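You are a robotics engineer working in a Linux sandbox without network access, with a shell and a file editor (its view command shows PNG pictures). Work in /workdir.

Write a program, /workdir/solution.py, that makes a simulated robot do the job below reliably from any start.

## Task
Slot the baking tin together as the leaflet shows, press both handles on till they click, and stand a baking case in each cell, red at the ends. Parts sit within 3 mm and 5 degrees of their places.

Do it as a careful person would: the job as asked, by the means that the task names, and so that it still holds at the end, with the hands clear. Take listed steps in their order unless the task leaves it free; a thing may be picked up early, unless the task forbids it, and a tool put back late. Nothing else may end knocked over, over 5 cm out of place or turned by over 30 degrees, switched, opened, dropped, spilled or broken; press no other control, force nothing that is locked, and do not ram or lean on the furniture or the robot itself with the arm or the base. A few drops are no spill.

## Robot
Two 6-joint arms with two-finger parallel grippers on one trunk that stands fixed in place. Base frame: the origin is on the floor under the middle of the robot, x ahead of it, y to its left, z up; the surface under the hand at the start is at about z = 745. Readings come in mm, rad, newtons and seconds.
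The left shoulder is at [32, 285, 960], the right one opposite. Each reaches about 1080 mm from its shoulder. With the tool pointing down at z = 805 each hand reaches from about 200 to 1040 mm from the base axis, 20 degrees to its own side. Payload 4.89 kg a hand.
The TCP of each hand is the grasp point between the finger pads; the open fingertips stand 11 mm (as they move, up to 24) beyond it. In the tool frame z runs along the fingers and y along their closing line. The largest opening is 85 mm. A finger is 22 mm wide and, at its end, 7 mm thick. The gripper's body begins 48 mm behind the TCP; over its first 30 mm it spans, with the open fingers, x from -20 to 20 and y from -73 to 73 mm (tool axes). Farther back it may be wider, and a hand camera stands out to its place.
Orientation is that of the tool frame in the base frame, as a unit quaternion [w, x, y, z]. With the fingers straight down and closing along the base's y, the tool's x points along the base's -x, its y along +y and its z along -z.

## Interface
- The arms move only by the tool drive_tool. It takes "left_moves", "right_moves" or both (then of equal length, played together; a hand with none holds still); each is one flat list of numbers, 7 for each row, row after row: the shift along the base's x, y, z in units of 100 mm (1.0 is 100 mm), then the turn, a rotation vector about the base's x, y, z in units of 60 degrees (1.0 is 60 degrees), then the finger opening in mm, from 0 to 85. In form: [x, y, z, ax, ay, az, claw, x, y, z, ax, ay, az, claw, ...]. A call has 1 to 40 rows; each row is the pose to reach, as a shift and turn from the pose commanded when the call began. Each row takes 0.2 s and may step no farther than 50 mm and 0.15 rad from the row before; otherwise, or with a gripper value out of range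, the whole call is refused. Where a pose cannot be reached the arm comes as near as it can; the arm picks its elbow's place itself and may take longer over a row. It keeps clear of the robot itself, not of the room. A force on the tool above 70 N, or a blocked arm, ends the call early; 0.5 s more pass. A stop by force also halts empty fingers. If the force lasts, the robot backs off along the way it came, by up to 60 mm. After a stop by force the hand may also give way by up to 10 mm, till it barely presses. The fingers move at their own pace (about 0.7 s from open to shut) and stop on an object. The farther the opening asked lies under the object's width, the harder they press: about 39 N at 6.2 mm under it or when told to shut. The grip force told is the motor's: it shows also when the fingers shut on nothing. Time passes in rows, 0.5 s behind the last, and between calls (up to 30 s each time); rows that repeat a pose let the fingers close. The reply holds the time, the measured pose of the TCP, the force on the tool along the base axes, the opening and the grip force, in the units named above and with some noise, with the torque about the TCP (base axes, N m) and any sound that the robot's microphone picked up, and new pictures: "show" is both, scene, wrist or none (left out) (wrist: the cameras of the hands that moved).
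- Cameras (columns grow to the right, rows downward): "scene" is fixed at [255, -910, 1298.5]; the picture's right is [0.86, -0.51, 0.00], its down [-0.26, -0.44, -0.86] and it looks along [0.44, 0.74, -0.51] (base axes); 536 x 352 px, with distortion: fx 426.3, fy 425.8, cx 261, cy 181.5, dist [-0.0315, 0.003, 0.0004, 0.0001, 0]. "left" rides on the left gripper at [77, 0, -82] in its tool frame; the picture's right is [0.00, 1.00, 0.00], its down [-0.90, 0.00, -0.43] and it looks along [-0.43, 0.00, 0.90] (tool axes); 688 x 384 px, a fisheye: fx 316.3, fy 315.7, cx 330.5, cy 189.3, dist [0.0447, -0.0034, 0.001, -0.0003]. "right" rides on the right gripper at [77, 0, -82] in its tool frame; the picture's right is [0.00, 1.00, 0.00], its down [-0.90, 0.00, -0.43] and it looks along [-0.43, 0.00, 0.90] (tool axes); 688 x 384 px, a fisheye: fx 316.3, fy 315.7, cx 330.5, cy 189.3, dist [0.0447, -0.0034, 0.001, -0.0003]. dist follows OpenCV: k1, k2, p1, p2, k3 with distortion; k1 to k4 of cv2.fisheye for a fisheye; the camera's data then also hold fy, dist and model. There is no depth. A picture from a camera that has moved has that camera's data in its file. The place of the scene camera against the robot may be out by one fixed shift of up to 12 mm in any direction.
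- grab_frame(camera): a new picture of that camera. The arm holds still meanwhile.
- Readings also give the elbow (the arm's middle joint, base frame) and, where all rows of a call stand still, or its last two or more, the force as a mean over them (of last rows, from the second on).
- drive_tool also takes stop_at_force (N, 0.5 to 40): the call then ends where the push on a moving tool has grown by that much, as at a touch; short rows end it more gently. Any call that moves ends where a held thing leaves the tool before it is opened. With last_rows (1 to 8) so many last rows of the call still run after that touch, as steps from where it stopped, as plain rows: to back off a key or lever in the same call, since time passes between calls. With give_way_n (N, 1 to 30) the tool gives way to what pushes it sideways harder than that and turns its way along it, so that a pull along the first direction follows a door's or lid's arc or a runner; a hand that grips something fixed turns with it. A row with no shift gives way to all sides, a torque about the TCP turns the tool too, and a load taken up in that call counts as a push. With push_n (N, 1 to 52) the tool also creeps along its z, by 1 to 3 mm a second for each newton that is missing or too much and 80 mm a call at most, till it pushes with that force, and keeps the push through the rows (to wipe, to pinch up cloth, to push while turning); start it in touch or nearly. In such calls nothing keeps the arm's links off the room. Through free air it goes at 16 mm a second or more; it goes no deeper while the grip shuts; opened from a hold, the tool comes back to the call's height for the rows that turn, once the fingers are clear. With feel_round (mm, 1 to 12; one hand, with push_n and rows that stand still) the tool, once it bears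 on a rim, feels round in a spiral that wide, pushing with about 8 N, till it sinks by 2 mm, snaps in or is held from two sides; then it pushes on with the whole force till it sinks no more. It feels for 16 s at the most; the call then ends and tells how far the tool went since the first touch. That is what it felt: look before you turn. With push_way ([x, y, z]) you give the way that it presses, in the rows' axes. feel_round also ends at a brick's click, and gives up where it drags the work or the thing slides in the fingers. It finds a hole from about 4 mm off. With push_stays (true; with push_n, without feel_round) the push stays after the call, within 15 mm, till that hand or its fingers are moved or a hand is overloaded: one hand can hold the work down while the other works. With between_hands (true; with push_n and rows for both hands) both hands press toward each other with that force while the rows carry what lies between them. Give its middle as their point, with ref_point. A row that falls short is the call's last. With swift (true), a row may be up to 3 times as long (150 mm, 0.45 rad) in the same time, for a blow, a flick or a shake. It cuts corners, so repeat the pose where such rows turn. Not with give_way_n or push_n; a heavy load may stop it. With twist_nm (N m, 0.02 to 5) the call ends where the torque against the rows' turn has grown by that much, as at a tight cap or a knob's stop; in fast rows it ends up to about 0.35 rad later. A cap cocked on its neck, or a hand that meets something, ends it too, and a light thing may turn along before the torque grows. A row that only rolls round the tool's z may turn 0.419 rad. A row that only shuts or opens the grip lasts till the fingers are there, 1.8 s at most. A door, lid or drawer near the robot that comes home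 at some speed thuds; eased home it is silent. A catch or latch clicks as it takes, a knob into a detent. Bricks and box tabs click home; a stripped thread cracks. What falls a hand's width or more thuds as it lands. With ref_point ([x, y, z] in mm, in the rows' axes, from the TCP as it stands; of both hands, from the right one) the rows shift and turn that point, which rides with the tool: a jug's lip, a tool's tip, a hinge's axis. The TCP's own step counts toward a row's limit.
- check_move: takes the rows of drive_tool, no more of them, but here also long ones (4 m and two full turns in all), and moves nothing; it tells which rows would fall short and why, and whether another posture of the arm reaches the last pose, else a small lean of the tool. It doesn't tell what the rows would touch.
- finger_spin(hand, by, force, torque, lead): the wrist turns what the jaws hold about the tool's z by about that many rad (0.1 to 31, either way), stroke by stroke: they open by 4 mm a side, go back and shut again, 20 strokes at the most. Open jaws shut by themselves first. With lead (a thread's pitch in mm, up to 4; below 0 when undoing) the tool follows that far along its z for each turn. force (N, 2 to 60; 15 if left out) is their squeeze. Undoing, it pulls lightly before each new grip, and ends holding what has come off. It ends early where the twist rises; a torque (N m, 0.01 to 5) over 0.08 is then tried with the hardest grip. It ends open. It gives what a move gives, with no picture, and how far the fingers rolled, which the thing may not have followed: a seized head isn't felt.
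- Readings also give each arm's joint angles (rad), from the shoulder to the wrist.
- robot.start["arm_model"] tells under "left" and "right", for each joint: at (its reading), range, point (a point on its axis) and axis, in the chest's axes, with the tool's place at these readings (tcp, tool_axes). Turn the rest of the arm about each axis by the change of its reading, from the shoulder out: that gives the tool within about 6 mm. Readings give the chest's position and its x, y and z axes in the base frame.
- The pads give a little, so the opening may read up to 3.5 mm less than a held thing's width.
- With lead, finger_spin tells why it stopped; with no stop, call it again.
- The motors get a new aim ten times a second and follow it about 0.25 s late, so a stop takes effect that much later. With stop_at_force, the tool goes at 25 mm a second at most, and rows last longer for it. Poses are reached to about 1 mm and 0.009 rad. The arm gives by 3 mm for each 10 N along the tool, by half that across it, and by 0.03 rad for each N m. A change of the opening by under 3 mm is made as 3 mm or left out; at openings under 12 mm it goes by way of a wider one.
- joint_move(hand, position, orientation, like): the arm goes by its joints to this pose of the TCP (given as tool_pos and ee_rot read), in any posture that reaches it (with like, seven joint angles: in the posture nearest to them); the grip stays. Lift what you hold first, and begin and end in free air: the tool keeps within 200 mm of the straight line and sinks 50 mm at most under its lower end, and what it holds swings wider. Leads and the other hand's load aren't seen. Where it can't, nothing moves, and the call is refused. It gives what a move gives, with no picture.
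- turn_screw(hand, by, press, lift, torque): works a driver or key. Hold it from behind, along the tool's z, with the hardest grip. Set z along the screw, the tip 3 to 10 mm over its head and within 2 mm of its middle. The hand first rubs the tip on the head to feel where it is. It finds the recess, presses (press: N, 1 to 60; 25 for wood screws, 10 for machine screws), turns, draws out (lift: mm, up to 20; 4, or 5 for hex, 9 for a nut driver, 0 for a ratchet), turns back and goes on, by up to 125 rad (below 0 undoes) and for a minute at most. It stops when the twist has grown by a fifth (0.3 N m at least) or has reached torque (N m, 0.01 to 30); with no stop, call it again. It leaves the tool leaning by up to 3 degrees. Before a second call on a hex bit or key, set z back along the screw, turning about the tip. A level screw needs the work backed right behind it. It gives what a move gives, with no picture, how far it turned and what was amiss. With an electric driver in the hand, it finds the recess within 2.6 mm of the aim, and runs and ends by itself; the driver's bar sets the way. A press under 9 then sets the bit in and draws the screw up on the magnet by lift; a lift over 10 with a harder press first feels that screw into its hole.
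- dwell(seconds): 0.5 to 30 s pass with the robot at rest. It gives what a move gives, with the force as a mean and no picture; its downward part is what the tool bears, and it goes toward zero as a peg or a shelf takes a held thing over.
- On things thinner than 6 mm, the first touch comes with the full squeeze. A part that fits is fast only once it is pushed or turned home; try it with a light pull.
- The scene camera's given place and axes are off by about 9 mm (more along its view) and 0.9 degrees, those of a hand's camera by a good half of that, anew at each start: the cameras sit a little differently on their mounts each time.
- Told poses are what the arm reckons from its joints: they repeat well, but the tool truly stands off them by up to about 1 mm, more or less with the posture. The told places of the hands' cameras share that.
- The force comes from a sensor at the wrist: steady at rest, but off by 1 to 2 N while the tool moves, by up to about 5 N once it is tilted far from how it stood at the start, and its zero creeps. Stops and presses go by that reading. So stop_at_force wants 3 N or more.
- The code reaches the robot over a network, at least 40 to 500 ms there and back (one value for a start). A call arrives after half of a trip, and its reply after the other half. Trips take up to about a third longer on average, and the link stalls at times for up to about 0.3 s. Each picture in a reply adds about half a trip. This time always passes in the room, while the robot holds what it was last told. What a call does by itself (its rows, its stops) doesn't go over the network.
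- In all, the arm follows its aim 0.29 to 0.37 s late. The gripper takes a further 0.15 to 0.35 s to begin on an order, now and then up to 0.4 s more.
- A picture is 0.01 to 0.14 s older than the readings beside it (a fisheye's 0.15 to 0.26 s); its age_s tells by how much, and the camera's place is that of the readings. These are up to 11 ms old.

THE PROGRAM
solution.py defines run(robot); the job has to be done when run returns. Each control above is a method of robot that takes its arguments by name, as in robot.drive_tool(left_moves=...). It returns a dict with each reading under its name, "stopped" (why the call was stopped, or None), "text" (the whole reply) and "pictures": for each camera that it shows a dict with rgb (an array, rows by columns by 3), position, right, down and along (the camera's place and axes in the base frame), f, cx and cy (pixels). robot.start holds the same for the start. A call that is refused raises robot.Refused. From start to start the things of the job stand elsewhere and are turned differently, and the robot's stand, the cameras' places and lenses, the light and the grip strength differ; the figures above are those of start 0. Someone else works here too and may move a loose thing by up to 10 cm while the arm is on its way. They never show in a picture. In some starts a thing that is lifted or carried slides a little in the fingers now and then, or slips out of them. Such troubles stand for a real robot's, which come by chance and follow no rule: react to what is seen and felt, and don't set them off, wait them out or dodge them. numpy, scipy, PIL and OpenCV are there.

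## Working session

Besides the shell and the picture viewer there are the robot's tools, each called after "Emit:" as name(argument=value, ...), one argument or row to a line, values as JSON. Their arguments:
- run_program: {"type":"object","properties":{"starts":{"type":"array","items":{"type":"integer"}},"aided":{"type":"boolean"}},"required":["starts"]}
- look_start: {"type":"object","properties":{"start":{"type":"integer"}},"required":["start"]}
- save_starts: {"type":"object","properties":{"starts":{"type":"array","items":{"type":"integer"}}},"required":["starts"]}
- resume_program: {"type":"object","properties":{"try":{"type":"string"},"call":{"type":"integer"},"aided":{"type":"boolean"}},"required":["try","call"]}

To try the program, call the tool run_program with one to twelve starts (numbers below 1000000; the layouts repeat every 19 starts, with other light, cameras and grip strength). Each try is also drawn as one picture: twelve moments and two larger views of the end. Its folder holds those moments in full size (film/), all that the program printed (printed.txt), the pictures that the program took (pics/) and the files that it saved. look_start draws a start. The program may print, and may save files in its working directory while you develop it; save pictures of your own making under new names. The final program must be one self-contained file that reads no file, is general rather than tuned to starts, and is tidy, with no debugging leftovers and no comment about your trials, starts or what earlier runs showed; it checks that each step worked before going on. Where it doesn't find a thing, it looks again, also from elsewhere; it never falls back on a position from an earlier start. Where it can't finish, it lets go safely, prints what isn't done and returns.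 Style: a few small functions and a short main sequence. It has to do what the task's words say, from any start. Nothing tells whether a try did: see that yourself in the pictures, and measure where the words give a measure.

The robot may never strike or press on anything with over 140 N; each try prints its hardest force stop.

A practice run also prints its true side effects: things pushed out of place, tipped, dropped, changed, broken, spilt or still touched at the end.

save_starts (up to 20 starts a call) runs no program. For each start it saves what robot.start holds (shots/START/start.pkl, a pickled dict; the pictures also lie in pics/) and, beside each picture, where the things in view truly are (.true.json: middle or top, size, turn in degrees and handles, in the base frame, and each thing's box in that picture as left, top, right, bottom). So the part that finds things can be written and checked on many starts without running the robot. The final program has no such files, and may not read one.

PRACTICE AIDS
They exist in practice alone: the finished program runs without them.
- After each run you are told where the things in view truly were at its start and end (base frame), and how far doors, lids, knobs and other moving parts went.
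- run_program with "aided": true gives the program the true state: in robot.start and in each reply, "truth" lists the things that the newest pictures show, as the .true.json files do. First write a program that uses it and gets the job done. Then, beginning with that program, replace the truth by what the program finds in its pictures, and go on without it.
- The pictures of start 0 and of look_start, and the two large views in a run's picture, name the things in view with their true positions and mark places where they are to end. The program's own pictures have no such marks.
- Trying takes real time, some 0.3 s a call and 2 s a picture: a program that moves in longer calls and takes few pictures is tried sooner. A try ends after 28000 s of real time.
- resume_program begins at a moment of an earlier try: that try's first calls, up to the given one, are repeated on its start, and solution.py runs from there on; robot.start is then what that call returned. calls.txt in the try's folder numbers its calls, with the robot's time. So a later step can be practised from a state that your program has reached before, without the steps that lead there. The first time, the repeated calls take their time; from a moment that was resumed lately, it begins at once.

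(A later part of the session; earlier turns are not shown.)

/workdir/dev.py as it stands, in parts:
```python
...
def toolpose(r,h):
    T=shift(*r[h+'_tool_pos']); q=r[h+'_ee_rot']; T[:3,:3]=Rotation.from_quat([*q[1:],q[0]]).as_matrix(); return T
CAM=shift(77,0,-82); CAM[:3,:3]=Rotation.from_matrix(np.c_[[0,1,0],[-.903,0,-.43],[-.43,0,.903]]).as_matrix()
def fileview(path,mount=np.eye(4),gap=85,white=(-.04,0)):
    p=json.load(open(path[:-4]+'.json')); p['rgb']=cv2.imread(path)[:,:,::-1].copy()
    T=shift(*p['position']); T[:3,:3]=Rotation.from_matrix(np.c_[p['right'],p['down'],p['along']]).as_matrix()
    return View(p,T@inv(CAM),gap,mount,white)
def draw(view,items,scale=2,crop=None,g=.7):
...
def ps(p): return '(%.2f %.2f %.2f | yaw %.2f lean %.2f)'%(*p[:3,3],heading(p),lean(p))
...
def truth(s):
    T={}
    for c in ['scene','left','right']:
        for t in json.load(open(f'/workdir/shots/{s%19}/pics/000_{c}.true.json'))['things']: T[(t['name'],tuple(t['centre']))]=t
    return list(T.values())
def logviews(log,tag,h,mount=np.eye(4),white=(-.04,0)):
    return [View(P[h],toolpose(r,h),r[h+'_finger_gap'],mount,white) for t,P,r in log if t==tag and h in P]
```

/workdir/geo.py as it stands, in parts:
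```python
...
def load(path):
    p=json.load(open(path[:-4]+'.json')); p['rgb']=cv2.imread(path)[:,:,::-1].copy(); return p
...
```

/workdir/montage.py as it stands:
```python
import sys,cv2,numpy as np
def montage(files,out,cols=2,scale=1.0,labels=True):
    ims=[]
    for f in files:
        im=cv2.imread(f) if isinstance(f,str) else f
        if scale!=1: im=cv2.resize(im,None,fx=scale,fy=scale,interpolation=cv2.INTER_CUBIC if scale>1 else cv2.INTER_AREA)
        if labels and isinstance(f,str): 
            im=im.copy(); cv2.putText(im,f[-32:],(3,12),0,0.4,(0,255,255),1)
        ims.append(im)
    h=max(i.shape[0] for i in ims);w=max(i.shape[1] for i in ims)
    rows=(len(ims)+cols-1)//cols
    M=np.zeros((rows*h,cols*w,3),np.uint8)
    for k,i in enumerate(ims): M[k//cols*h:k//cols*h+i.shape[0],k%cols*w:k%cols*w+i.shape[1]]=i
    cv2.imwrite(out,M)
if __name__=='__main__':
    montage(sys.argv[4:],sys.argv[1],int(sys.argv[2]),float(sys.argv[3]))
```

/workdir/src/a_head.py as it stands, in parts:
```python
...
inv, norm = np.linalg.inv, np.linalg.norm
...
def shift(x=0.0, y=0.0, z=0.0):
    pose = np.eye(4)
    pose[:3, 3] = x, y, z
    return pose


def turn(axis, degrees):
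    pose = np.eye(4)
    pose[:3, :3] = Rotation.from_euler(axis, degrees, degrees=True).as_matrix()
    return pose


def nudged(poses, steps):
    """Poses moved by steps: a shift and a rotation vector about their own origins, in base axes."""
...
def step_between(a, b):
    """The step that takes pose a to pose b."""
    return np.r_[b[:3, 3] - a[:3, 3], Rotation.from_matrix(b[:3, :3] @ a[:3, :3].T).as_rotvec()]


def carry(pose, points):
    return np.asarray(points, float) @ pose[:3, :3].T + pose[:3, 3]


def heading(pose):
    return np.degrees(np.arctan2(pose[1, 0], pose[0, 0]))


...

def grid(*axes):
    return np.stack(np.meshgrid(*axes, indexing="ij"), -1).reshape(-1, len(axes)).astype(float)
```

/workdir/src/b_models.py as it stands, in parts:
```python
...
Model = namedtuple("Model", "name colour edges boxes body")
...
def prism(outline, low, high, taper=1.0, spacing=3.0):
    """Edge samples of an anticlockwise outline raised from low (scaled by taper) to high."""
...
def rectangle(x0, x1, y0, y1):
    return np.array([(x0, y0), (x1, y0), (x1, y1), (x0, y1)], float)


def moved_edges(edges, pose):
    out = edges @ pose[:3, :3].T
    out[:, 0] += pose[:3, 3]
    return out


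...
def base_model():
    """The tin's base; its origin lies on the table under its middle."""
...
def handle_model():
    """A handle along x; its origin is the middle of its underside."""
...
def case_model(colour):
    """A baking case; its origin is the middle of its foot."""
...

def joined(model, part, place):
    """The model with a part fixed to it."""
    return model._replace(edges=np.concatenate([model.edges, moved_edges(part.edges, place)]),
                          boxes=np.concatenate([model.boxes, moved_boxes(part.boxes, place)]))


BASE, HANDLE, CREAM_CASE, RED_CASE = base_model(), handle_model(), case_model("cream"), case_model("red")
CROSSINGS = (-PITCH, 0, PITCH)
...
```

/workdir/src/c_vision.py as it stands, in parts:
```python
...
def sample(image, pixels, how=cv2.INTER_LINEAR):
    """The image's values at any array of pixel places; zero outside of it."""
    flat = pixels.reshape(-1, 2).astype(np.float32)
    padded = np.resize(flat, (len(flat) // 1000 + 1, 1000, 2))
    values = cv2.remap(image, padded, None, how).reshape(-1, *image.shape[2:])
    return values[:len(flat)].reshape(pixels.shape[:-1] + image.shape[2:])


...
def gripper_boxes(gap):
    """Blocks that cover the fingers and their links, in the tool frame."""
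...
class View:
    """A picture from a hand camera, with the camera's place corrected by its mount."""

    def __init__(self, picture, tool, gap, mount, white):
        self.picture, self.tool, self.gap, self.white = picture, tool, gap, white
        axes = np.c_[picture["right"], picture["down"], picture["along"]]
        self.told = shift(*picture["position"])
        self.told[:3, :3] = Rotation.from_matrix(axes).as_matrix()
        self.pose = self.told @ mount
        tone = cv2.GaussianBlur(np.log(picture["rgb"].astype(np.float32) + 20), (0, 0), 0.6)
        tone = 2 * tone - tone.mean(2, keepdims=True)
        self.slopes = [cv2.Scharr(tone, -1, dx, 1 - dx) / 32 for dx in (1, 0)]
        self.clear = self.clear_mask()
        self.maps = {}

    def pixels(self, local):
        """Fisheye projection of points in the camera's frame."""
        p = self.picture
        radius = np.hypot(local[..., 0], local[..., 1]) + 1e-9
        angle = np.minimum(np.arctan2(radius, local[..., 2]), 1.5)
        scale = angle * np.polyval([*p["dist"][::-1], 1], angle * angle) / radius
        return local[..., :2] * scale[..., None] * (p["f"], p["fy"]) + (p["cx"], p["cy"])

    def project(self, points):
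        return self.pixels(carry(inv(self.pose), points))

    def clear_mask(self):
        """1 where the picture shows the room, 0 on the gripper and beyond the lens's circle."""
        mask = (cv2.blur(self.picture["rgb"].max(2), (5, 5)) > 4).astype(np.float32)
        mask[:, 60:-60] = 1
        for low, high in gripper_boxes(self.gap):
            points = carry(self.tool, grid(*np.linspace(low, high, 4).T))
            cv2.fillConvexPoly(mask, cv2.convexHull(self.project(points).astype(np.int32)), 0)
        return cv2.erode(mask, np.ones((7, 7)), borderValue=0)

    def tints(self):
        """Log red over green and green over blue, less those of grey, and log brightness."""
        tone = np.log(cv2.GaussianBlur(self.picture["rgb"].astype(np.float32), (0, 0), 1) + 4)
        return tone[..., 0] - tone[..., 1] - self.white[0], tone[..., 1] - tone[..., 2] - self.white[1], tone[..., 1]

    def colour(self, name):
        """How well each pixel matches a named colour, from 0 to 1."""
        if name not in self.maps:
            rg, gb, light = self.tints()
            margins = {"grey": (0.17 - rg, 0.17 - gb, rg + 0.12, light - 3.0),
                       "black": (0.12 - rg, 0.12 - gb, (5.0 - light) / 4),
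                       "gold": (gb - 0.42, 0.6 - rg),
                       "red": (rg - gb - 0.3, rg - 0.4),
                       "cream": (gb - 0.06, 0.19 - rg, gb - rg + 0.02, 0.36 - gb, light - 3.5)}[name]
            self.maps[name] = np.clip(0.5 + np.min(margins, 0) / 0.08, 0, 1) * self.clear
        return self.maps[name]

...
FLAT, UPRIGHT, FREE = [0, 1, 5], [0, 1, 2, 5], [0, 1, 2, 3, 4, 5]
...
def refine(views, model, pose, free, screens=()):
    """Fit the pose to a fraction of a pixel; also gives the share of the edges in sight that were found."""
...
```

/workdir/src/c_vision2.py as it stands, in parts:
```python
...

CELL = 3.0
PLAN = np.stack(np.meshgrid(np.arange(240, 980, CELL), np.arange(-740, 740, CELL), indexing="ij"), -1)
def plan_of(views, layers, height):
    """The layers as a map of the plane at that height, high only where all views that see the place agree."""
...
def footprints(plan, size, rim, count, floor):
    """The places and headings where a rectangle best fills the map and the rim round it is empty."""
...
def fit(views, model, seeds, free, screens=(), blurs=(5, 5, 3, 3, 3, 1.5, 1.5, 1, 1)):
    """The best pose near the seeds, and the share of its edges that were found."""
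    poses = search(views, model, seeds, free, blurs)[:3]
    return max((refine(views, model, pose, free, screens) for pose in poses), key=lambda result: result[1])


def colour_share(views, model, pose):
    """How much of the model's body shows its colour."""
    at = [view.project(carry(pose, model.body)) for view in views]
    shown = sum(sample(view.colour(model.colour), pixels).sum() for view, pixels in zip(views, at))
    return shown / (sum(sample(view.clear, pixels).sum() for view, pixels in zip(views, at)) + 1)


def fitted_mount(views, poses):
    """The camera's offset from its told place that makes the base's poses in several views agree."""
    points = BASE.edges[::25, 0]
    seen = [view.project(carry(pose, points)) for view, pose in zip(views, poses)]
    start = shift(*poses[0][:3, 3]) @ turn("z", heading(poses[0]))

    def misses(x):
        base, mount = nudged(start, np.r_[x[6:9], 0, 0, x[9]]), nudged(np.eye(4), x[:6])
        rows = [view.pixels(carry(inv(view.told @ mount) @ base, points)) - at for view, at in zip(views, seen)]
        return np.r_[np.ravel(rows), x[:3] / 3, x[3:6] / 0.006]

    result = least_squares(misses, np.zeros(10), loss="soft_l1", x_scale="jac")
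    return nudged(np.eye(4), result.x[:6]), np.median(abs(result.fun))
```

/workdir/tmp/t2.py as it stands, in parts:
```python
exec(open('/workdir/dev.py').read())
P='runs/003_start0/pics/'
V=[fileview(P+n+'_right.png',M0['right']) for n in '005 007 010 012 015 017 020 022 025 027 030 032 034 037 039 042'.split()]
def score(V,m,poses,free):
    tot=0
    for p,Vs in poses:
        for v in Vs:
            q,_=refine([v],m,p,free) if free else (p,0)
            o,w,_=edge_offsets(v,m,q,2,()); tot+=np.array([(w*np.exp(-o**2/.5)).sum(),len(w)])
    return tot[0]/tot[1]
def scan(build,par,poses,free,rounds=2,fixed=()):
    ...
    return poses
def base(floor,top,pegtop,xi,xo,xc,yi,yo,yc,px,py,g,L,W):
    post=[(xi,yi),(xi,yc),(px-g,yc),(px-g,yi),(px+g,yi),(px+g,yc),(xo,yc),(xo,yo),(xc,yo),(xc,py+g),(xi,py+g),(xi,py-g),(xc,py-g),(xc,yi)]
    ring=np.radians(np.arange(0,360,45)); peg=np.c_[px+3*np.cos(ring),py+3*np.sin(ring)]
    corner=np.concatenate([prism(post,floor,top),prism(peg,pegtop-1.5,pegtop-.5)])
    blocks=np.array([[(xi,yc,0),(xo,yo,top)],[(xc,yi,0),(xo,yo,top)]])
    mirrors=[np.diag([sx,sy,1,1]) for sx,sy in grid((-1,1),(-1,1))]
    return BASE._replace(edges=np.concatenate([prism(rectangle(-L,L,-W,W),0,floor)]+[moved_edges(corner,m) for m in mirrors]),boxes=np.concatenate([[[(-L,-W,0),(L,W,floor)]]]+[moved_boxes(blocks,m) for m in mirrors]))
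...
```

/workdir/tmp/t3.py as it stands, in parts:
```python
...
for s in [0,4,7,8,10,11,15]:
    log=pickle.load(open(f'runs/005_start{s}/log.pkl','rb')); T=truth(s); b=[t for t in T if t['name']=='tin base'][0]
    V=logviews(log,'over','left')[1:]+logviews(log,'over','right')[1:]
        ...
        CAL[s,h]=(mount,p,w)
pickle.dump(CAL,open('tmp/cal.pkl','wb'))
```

View /workdir/tmp/a.png

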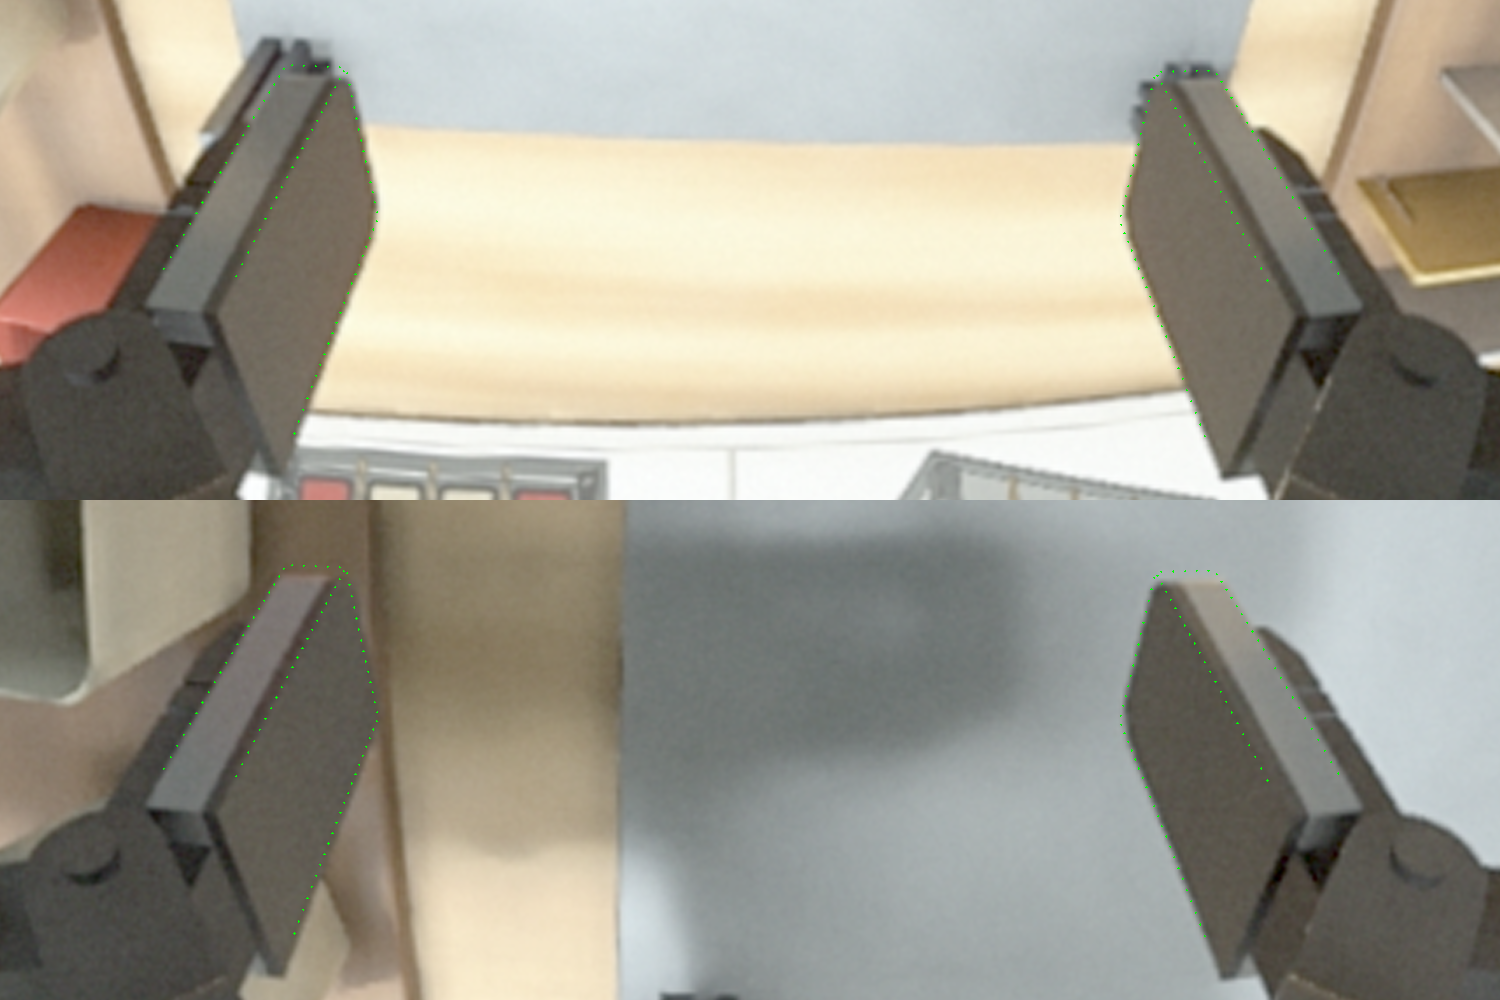

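```bash
cd /workdir; cat > tmp/t4.py <<'E'
exec(open('/workdir/dev.py').read())
import copy
CAL=pickle.load(open('tmp/cal.pkl','rb'))
src=open('tmp/t2.py').read(); exec(src[src.index('def score'):src.index('def base')])
def intool(v):
    v=copy.copy(v); v.pose=inv(v.tool)@v.pose; v.clear=np.ones_like(v.clear); v.maps={}; return v
def fingers(x,y0,y1,tip,root):
    e=prism(rectangle(-x,x,y0,y1),root,tip,spacing=1.5)
    return Model('f','black',np.concatenate([e,moved_edges(e,np.diag([1,-1,1,1]))]),np.array([[(0,0,0),(1,1,1.)]]),grid([0],[-46,46],[0,-10]))
par=dict(x=11,y0=42.6,y1=49.6,tip=11,root=-26.5)
m=fingers(**par); poses=[]
for s in [0,4,7,8,11,15]:
    log=pickle.load(open(f'runs/005_start{s}/log.pkl','rb'))
    for h in ['left','right']:
        V=[intool(v) for v in logviews(log,'cal',h,CAL[s,h][0])]
        p,q=fit(V,m,[np.eye(4)],[0,1,2]); p,q=refine(V,m,p,FREE); poses.append((p,V))
        print(s,h,(inv(V[0].tool)@V[0].told)[:3,3],'gap',V[0].gap,step_between(np.eye(4),p)*[1,1,1,1e3,1e3,1e3],'%.2f'%q)
poses=scan(fingers,par,poses[4:8],None,2,fixed=('tip',))
m=fingers(**par)
montage([draw(V[0],[(m,p)],3.5,(1500,500),.5) for p,V in poses[:2]],'tmp/a.png',1)
E
python3 tmp/t4.py
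```

```text
0 left [ 77.15  -0.84 -81.86] gap 85.2 [ 1.44  1.03 -1.84  7.84  7.17 11.78] 0.45
0 right [ 76.55  -0.64 -81.19] gap 85.2 [ 0.33 -0.02 -0.96  2.06  3.99  4.24] 0.46
4 left [ 75.65  -0.26 -81.77] gap 85.1 [-0.72 -0.02 -1.48 -1.1  -0.49  1.16] 0.38
4 right [ 76.45   0.23 -81.17] gap 85.1 [-0.27  1.18 -0.53  0.43  5.35  2.96] 0.45
7 left [ 77.29   0.76 -82.11] gap 85.2 [ 0.19  0.79 -0.12 -2.68 -4.89 -0.74] 0.42
7 right [ 78.19   0.2  -81.29] gap 85.2 [ 0.75 -0.87  0.2  -6.99 -5.15 -4.43] 0.44
8 left [ 76.62   1.11 -82.02] gap 85.3 [ 0.24  1.39 -1.2   6.47  5.42 14.73] 0.46
8 right [ 77.12   0.53 -81.83] gap 85.3 [ 0.24  0.82 -0.84  1.24  0.29  3.84] 0.50
11 left [ 75.88   0.04 -81.52] gap 85.2 [-1.36  1.52 -3.07 13.57 -4.25  8.1 ] 0.44
11 right [ 76.45   0.09 -81.24] gap 85.2 [ 0.29  0.51  0.41 -0.29  4.15 -1.76] 0.44
15 left [ 76.66  -0.9  -82.02] gap 85.3 [ 0.59 -0.38 -2.98  2.26  3.46 16.66] 0.41
15 right [ 76.77  -0.5  -81.45] gap 85.3 [ 0.32 -0.04 -1.11 -1.53 -1.43  7.81] 0.55
{'x': 10.83, 'y0': 42.66, 'y1': 49.4, 'tip': 11.0, 'root': -26.44} 0.349 ['(0.19 0.79 -0.12 | yaw -0.04 lean 0.32)', '(0.74 -0.87 0.20 | yaw -0.26 lean 0.51)', '(0.25 1.39 -1.19 | yaw 0.84 lean 0.50)', '(0.25 0.84 -0.82 | yaw 0.31 lean 0.15)']
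{'x': 10.81, 'y0': 42.69, 'y1': 49.35, 'tip': 11.0, 'root': -26.4} 0.388 ['(0.31 0.76 -0.18 | yaw 0.32 lean 0.35)', '(1.06 -0.81 0.18 | yaw 0.31 lean 0.15)', '(0.12 1.33 -1.14 | yaw 0.66 lean 0.18)', '(0.47 0.80 -0.90 | yaw 0.18 lean 0.19)']
```

View /workdir/tmp/a.png

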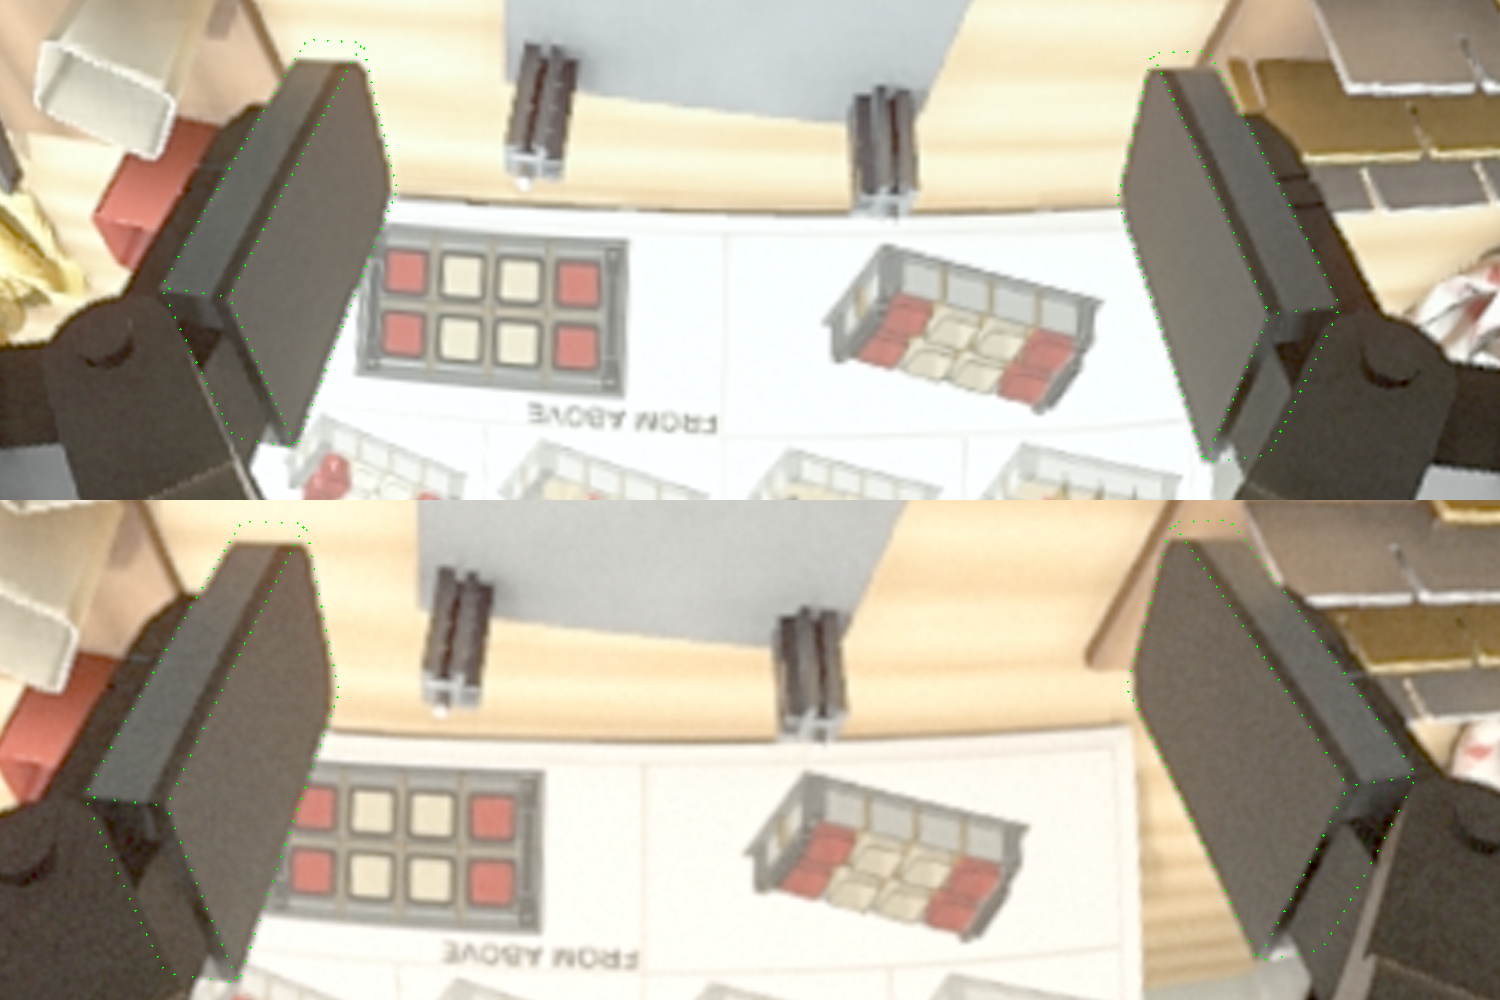

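```bash
cd /workdir; cat > tmp/t5.py <<'E'
exec(open('/workdir/dev.py').read())
for s in [4,11]:
    log=pickle.load(open(f'runs/005_start{s}/log.pkl','rb'))
    for h in ['left']:
        for v in logviews(log,'over',h)+logviews(log,'cal',h):
            d=inv(v.tool)@v.told; print(s,h,step_between(CAM,d)*[1,1,1,1e3,1e3,1e3], v.tool[:3,:3]@step_between(CAM,d)[:3], v.picture['age_s'])
E
python3 tmp/t5.py
```

```text
4 left [-0.93 -0.48 -0.28 -2.27 -2.16 -1.37] [ 0.97 -0.48  0.03] 0.233
4 left [-0.71 -0.78 -0.32 -2.48 -1.45 -1.08] [ 0.77 -0.78  0.13] 0.233
4 left [-1.04 -0.32 -0.23 -0.22 -0.82 -1.99] [ 1.05 -0.32 -0.18] 0.24
4 left [-1.35 -0.26  0.23 -1.43 -0.41 -0.48] [ 1.36 -0.26  0.12] 0.238
4 left [ 0.32 -1.14 -0.13 -1.25 -2.71  0.27] [ 1.06 -0.5   0.17] 0.235
4 left [-0.68 -0.49 -0.43 -1.35 -0.24 -3.13] [ 0.8  -0.49  0.1 ] 0.241
4 left [-0.75  0.95  0.09 -1.37  1.36  0.88] [ 1.07 -0.56 -0.15] 0.238
11 left [-1.03 -0.29 -0.19 -1.06  0.41  0.2 ] [ 1.04 -0.29 -0.09] 0.202
11 left [-0.85  0.13 -0.13 -1.48 -0.4   0.12] [ 0.85  0.13 -0.1 ] 0.229
11 left [-0.78 -0.19 -0.09 -1.91 -0.87 -0.25] [ 0.76 -0.19 -0.2 ] 0.204
11 left [-1.12  0.04  0.48  0.83 -1.76 -0.39] [ 1.21  0.05 -0.18] 0.219
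11 left [-0.43 -0.84 -0.08  1.11 -1.07  1.82] [0.9  0.28 0.04] 0.228
11 left [-0.46  0.13 -0.13  0.87 -0.04  0.72] [ 0.47  0.13 -0.08] 0.214
11 left [-0.37  0.52  0.21 -1.62  1.01  0.53] [ 0.57 -0.26 -0.24] 0.224
```

```bash
cd /workdir; cat > tmp/t5.py <<'E'
exec(open('/workdir/dev.py').read())
import copy
CAL=pickle.load(open('tmp/cal.pkl','rb'))
for s in [0,4,7,8,11,15]:
    log=pickle.load(open(f'runs/005_start{s}/log.pkl','rb'))
    if s==0: print(log[5][2]['text'])
    for h in ['left','right']:
        V=logviews(log,'cal',h,CAL[s,h][0]); P=[refine([v],BASE,CAL[s,h][1],FREE)[0] for v in V]
        out=[]
        for mode in 'ABC':
            W=[copy.copy(v) for v in V]
            for w in W:
                t=w.tool@CAM
                if mode=='B': t=w.told.copy(); t[:3,3]=w.tool[:3,3]+w.told[:3,:3]@CAM[:3,:3].T@CAM[:3,3]
                if mode!='A': w.told=t
            out.append(fitted_mount(W,P)[1])
        print(s,h,np.array(out),np.mean([v.told[:3,3]-(v.tool@CAM)[:3,3] for v in V],0),np.std([v.told[:3,3]-(v.tool@CAM)[:3,3] for v in V],0))
E
python3 tmp/t5.py
```

```text
time: 19.6
left_tool_pos: [695.3, -183.5, 956.2]
left_ee_rot: [-0.113, -0.406, 0.907, -0.019]
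left_contact_force: [-0.2, 0.3, -0.2]
left_wrist_torque: [-0.05, -0.03, 0.03]
left_finger_gap: 85.2
left_gripper_force: 0.1
left_joint angles: [0.548, 1.251, 0.0, 0.038, 1.194, 1.363, 1.381]
left_elbow: [401.0, 204.0, 1093.0]
left hand out of reach, approached as far as the arm can: row 5 (row 5: joint 3 at its end (1 is at the shoulder); short by 7.0 mm and 0.14 rad)
right_tool_pos: [506.9, -480.2, 1048.3]
right_ee_rot: [0.0, 0.0, 1.0, 0.0]
right_contact_force: [-0.3, 0.4, 0.1]
right_wrist_torque: [-0.06, -0.04, -0.01]
right_finger_gap: 85.2
right_gripper_force: 0.0
right_joint angles: [-0.435, -0.119, 0.0, 1.925, 1.806, 1.571, -0.435]
right_elbow: [17.0, -392.0, 1382.0]
left joints allow a turn about the tool's z of: [4.363, -1.571]
chest position: [-0.1, 0.0, 959.8]
chest axes: [[1.0, 0.0, 0.0], [0.0, 1.0, 0.0], [0.0, 0.0, 1.0]]
0 left [0.31 0.31 0.35] [-0.26 -0.84  0.04] [0.1  0.04 0.17]
0 right [0.1  0.13 0.1 ] [ 0.44 -0.5  -0.51] [0.15 0.12 0.21]
4 left [0.12 0.15 0.13] [ 1.07 -0.45  0.06] [0.2  0.11 0.13]
4 right [0.1  0.09 0.12] [ 0.62  0.1  -0.49] [0.16 0.17 0.19]
7 left [0.12 0.1  0.13] [-0.5   0.84  0.1 ] [0.16 0.1  0.1 ]
7 right [0.19 0.21 0.26] [-0.83  0.24 -0.64] [0.35 0.51 0.31]
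8 left [0.06 0.08 0.08] [-0.02  1.15  0.07] [0.23 0.1  0.14]
8 right [0.1  0.08 0.08] [-0.43  0.53 -0.47] [0.26 0.11 0.21]
11 left [0.26 0.33 0.36] [ 0.79  0.05 -0.12] [0.29 0.2  0.11]
11 right [0.14 0.1  0.12] [ 0.41  0.44 -0.51] [0.24 0.23 0.08]
15 left [0.18 0.17 0.18] [ 0.19 -0.84  0.  ] [0.11 0.07 0.14]
15 right [0.24 0.26 0.22] [ 0.24 -0.36 -0.6 ] [0.07 0.11 0.13]
```

```bash
cd /workdir; python3 - <<'E'
s=open('src/b_models.py').read()
s=s.replace('''def joined(model''','''def fingers_model():
    """The two pads of an open gripper, in the tool frame."""
    outline = [(-10.8, -26.4), (10.8, -26.4), (10.8, 7.5), (8.3, 10.8), (-8.3, 10.8), (-10.8, 7.5)]
    pad = moved_edges(prism(outline, 42.65, 49.4, spacing=1.5), turn("x", 90))
    pad = pad[(pad[:, 0, 0] < 10.7) | (pad[:, 0, 2] < 7.4)]
    return Model("fingers", "black", np.concatenate([pad, moved_edges(pad, np.diag([1, -1, 1, 1]))]),
                 np.zeros((0, 2, 3)), grid((-6, 6), (-43, 43), (-20, -8, 4)))


def joined(model''')
s=s.replace('BASE, HANDLE, CREAM_CASE, RED_CASE = base_model(), handle_model(), case_model("cream"), case_model("red")','FINGERS, BASE, HANDLE = fingers_model(), base_model(), handle_model()\nCREAM_CASE, RED_CASE = case_model("cream"), case_model("red")')
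open('src/b_models.py','w').write(s)
s=open('src/c_vision.py').read()
old=s[s.index('    """A picture from a hand camera'):s.index("        tone = cv2.GaussianBlur(np.log(picture")]
s=s.replace(old,'''    """A picture from a hand camera at tool @ camera; the gripper is masked out if its opening is given."""

    def __init__(self, picture, tool, camera, gap, white):
        self.picture, self.tool, self.pose, self.gap, self.white = picture, tool, tool @ camera, gap, white
''')
s=s.replace("for low, high in gripper_boxes(self.gap):","for low, high in () if self.gap is None else gripper_boxes(self.gap):")
s=s.replace('''            margins = {"grey"''','''            margins = {"wood": (rg - 0.05, gb - 0.1, light - 3.5, 0.5 - rg),
                       "grey"''')
open('src/c_vision.py','w').write(s)
s=open('src/c_vision2.py').read()
s=s[:s.index('def fitted_mount')]+'''def fitted_camera(views, base_poses, fingers_seen):
    """The camera's place on the tool, and the base's pose, that best explain several views."""
    points, pads = BASE.edges[::25, 0], FINGERS.edges[::8, 0]
    seen = [view.project(carry(pose, points)) for view, pose in zip(views, base_poses)]
    first, pads_at = inv(views[0].tool) @ views[0].pose, views[0].pixels(carry(fingers_seen, pads))

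    def poses(x):
        return nudged(first, x[:6]), nudged(upright(base_poses[0]), np.r_[x[6:9], 0, 0, x[9]])

    def misses(x):
        camera, base = poses(x)
        rows = [view.pixels(carry(inv(view.tool @ camera) @ base, points)) - at for view, at in zip(views, seen)]
        return np.r_[np.ravel(rows), 2 * np.ravel(views[0].pixels(carry(inv(camera), pads)) - pads_at)]

    result = least_squares(misses, np.zeros(10), loss="soft_l1", x_scale="jac")
    return *poses(result.x), np.median(abs(result.fun))


def find_base(views):
    """The bare base: a grey rectangle with posts, and wood round it."""
    grey, wood = (plan_of(views, [view.colour(name) for view in views], TABLE) for name in ("grey", "wood"))
    found = []
    for spot in footprints(grey - wood, (272, 156), 20, 3, 0.5):
        pose, share = fit(views, BASE, [spot @ shift(z=TABLE + z) for z in (-15, 0, 15)], UPRIGHT)
        found.append((share * colour_share(views, BASE, pose), pose))
    return max(found, key=lambda item: item[0], default=(0, None))


'''
s=s.replace("CELL = 3.0","TABLE, CELL = 745.0, 3.0")
open('src/c_vision2.py','w').write(s)
s=open('src/a_head.py').read()
s=s.replace('''def grid(''','''def upright(pose):
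    return shift(*pose[:3, 3]) @ turn("z", heading(pose))


def grid(''')
open('src/a_head.py','w').write(s)
s=open('dev.py').read()
s=s[:s.index('def logviews')]+'''def toldpose(p):
    T=shift(*p['position']); T[:3,:3]=Rotation.from_matrix(np.c_[p['right'],p['down'],p['along']]).as_matrix(); return T
def logviews(log,tag,h,cam=None,white=(-.04,0)):
    return [View(P[h],toolpose(r,h),CAM if cam is None else cam,r[h+'_finger_gap'],white) for t,P,r in log if t==tag and h in P]
'''
s=s.replace("View(p,T@inv(CAM),gap,mount,white)","View(p,T@inv(CAM),CAM@mount,gap,white)")
open('dev.py','w').write(s)
E
cat > tmp/t3.py <<'E'
exec(open('/workdir/dev.py').read())
CAL={};ims=[]
for s in [0,4,7,8,10,11,15]:
    log=pickle.load(open(f'runs/005_start{s}/log.pkl','rb')); T=truth(s); b=[t for t in T if t['name']=='tin base'][0]
    print(s,b['centre'],b['yaw'])
    for h in ['left','right']:
        V=logviews(log,'over',h)
        grey, wood = (plan_of(V, [view.colour(name) for view in V], TABLE) for name in ("grey", "wood"))
        if h=='left': ims.append((np.dstack([grey,grey,wood])*255).astype(np.uint8))
        F=footprints(grey - wood, (272, 156), 20, 3, 0.5)
        print('   ',[(f[:2,3].tolist(),round(float(r[1]),2),round(float(colour_share(V,BASE,r[0])),2)) for f in F for r in [fit(V, BASE, [f @ shift(z=TABLE + z) for z in (-15, 0, 15)], UPRIGHT)]])
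        q,tin=find_base(V)
        V=logviews(log,'cal',h); cam=CAM
        FV=[View(v.picture,np.eye(4),cam,None,v.white) for v in V]
        pf,qf=fit(FV,FINGERS,[shift(*d) for d in grid(*[range(-12,13,4)]*3)],FREE); seen=inv(cam)@pf
        P=[refine([v],BASE,fit([v],BASE,[tin],UPRIGHT)[0],FREE)[0] for v in V]
        for k in range(2):
            cam,p,res=fitted_camera(V,P,seen)
            V=logviews(log,'cal',h,cam)
            P=[refine([v],BASE,p,FREE)[0] for v in V]
            pf,qf=refine([View(v.picture,np.eye(4),cam,None,v.white) for v in V],FINGERS,np.eye(4),FREE); seen=inv(cam)@pf
        st=step_between(CAM,cam); p,q=refine(V,BASE,p,UPRIGHT)
        per=np.array([step_between(p,refine([v],BASE,p,FLAT)[0])[[0,1,5]]*[1,1,120] for v in V])
        W=[]
        for v in V:
            v.white=(0,0); at=v.project(carry(p,BASE.body)); tt=sample(np.dstack(v.tints()),at); W+=list(tt[(tt[:,2]<5.45)&(sample(v.clear,at)>.9)])
        w=np.median(W,0)[:2]
        print('   ',h,st[:3],'res %.2f'%res,ps(p),'%.2f'%q,'spread',abs(per).max(0),'fing %.2f'%qf,step_between(np.eye(4),pf)*[1,1,1,1e3,1e3,1e3])
        CAL[s,h]=(cam,p,w)
pickle.dump(CAL,open('tmp/cal.pkl','wb')); montage(ims,'tmp/a.png',3)
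E
time python3 tmp/t3.py
```

```text
0 [687.0, -166.0, 773.0] -92.0
    [([684.0, -182.0], 0.68, 0.9)]
    left [-5.09  0.65  3.97] res 0.41 (687.24 -165.91 744.78 | yaw 88.38 lean 0.00) 0.58 spread [1.07 1.11 0.46] fing 0.82 [ 0.04  0.1  -0.03  4.58  2.03  4.89]
    [([684.0, -164.0], 0.71, 0.97), ([807.0, 517.0], 0.36, 0.85), ([339.0, 385.0], 0.44, 0.83)]
    right [-3.72 -1.87 -1.  ] res 0.14 (686.76 -165.54 744.78 | yaw 88.28 lean 0.00) 0.71 spread [0.64 0.19 0.15] fing 0.79 [ 0.04  0.02 -0.04  0.79  0.39  0.9 ]
4 [667.0, -9.0, 773.0] -100.0
    [([666.0, -5.0], 0.71, 0.94), ([354.0, 316.0], 0.51, 0.89)]
    left [ 3.81  1.57 -7.26] res 0.11 (667.18 -9.30 745.21 | yaw 80.42 lean 0.00) 0.72 spread [0.33 0.12 0.11] fing 0.77 [ 0.03  0.02 -0.03  1.13  0.43  1.29]
    [([666.0, -8.0], 0.8, 0.96), ([348.0, -113.0], 0.47, 0.81), ([348.0, -332.0], 0.52, 0.55)]
    right [-2.43 -0.15  3.74] res 0.09 (667.82 -9.38 744.87 | yaw 80.38 lean 0.00) 0.76 spread [0.19 0.12 0.12] fing 0.87 [ 0.    0.   -0.01  0.27 -1.1   0.22]
7 [525.0, 9.0, 773.0] 171.0
    [([525.0, 1.0], 0.72, 0.88), ([813.0, 58.0], 0.38, 0.88), ([858.0, -266.0], 0.17, 0.82)]
    left [ 2.56  2.81 -0.32] res 0.12 (525.27 8.58 744.83 | yaw -9.42 lean 0.00) 0.77 spread [0.26 0.4  0.15] fing 0.83 [ 0.03  0.   -0.01  0.47  2.77  0.29]
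    [([519.0, 22.0], 0.75, 0.97), ([909.0, 331.0], 0.15, 0.84)]
    right [-9.62 -7.31  5.41] res 0.22 (524.91 9.14 745.12 | yaw -9.36 lean 0.00) 0.67 spread [0.31 0.96 0.38] fing 0.80 [ 0.04  0.02 -0.03  1.36  0.68  1.46]
8 [616.0, 1.0, 773.0] -91.0
    [([615.0, -2.0], 0.7, 0.92), ([861.0, 115.0], 0.38, 0.91), ([303.0, 313.0], 0.47, 0.89)]
    left [3.27 0.94 3.7 ] res 0.10 (616.32 1.43 744.64 | yaw -90.89 lean 0.00) 0.70 spread [0.39 0.14 0.24] fing 0.82 [ 0.05  0.04 -0.03  1.61  1.28  2.03]
    [([615.0, -5.0], 0.78, 0.96), ([882.0, 268.0], 0.14, 0.83), ([303.0, -125.0], 0.49, 0.66)]
    right [ 1.39  1.27 -1.74] res 0.11 (615.71 1.29 745.07 | yaw 89.12 lean 0.00) 0.74 spread [0.27 0.17 0.12] fing 0.80 [ 0.03  0.01 -0.03  0.66  0.08  0.59]
10 [588.0, -76.0, 773.0] 19.0
    [([594.0, -98.0], 0.57, 0.89)]
    left [-0.33  2.58  4.41] res 0.16 (588.15 -76.98 745.64 | yaw 18.57 lean 0.00) 0.70 spread [0.27 0.26 0.11] fing 0.80 [ 0.01  0.01 -0.01  0.14  0.33  0.16]
    [([582.0, -65.0], 0.69, 0.97), ([642.0, -623.0], 0.21, 0.59)]
    right [-7.64 -2.02  2.47] res 0.12 (588.18 -76.20 744.23 | yaw 18.67 lean 0.00) 0.70 spread [0.17 0.31 0.12] fing 0.82 [-0.    0.01 -0.    0.77 -0.76  0.61]
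11 [469.0, -104.0, 773.0] 3.0
    [([474.0, -107.0], 0.78, 0.95), ([768.0, -29.0], 0.38, 0.9), ([831.0, -245.0], 0.22, 0.94)]
    left [-0.09 -0.22  7.87] res 0.40 (470.02 -103.93 745.54 | yaw 3.42 lean 0.00) 0.72 spread [0.83 0.92 0.12] fing 0.85 [ 0.02  0.04 -0.01  1.54  2.42  1.67]
    [([459.0, -104.0], 0.73, 0.97), ([762.0, -197.0], 0.32, 0.91), ([897.0, 358.0], 0.16, 0.82)]
    right [-4.05  1.3   1.48] res 0.16 (468.83 -103.52 744.54 | yaw 3.41 lean 0.00) 0.70 spread [0.33 0.27 0.21] fing 0.80 [ 0.04  0.02 -0.03  0.95  0.82  1.  ]
15 [712.0, 36.0, 773.0] -6.0
    [([705.0, 28.0], 0.7, 0.91), ([384.0, 304.0], 0.21, 0.69)]
    left [-2.19 -0.25 -2.23] res 0.29 (713.01 35.73 745.33 | yaw -6.06 lean 0.00) 0.58 spread [0.98 1.06 0.54] fing 0.73 [ 0.11  0.09 -0.09  5.24  2.48  5.15]
    [([717.0, 43.0], 0.78, 0.97)]
    right [-4.04  5.05 11.12] res 0.18 (712.21 35.77 745.30 | yaw -6.00 lean 0.00) 0.69 spread [0.28 0.92 0.28] fing 0.82 [ 0.03  0.01 -0.02  0.17  0.75  0.27]
real	1m32.810s
user	1m32.266s
sys	0m0.348s
```

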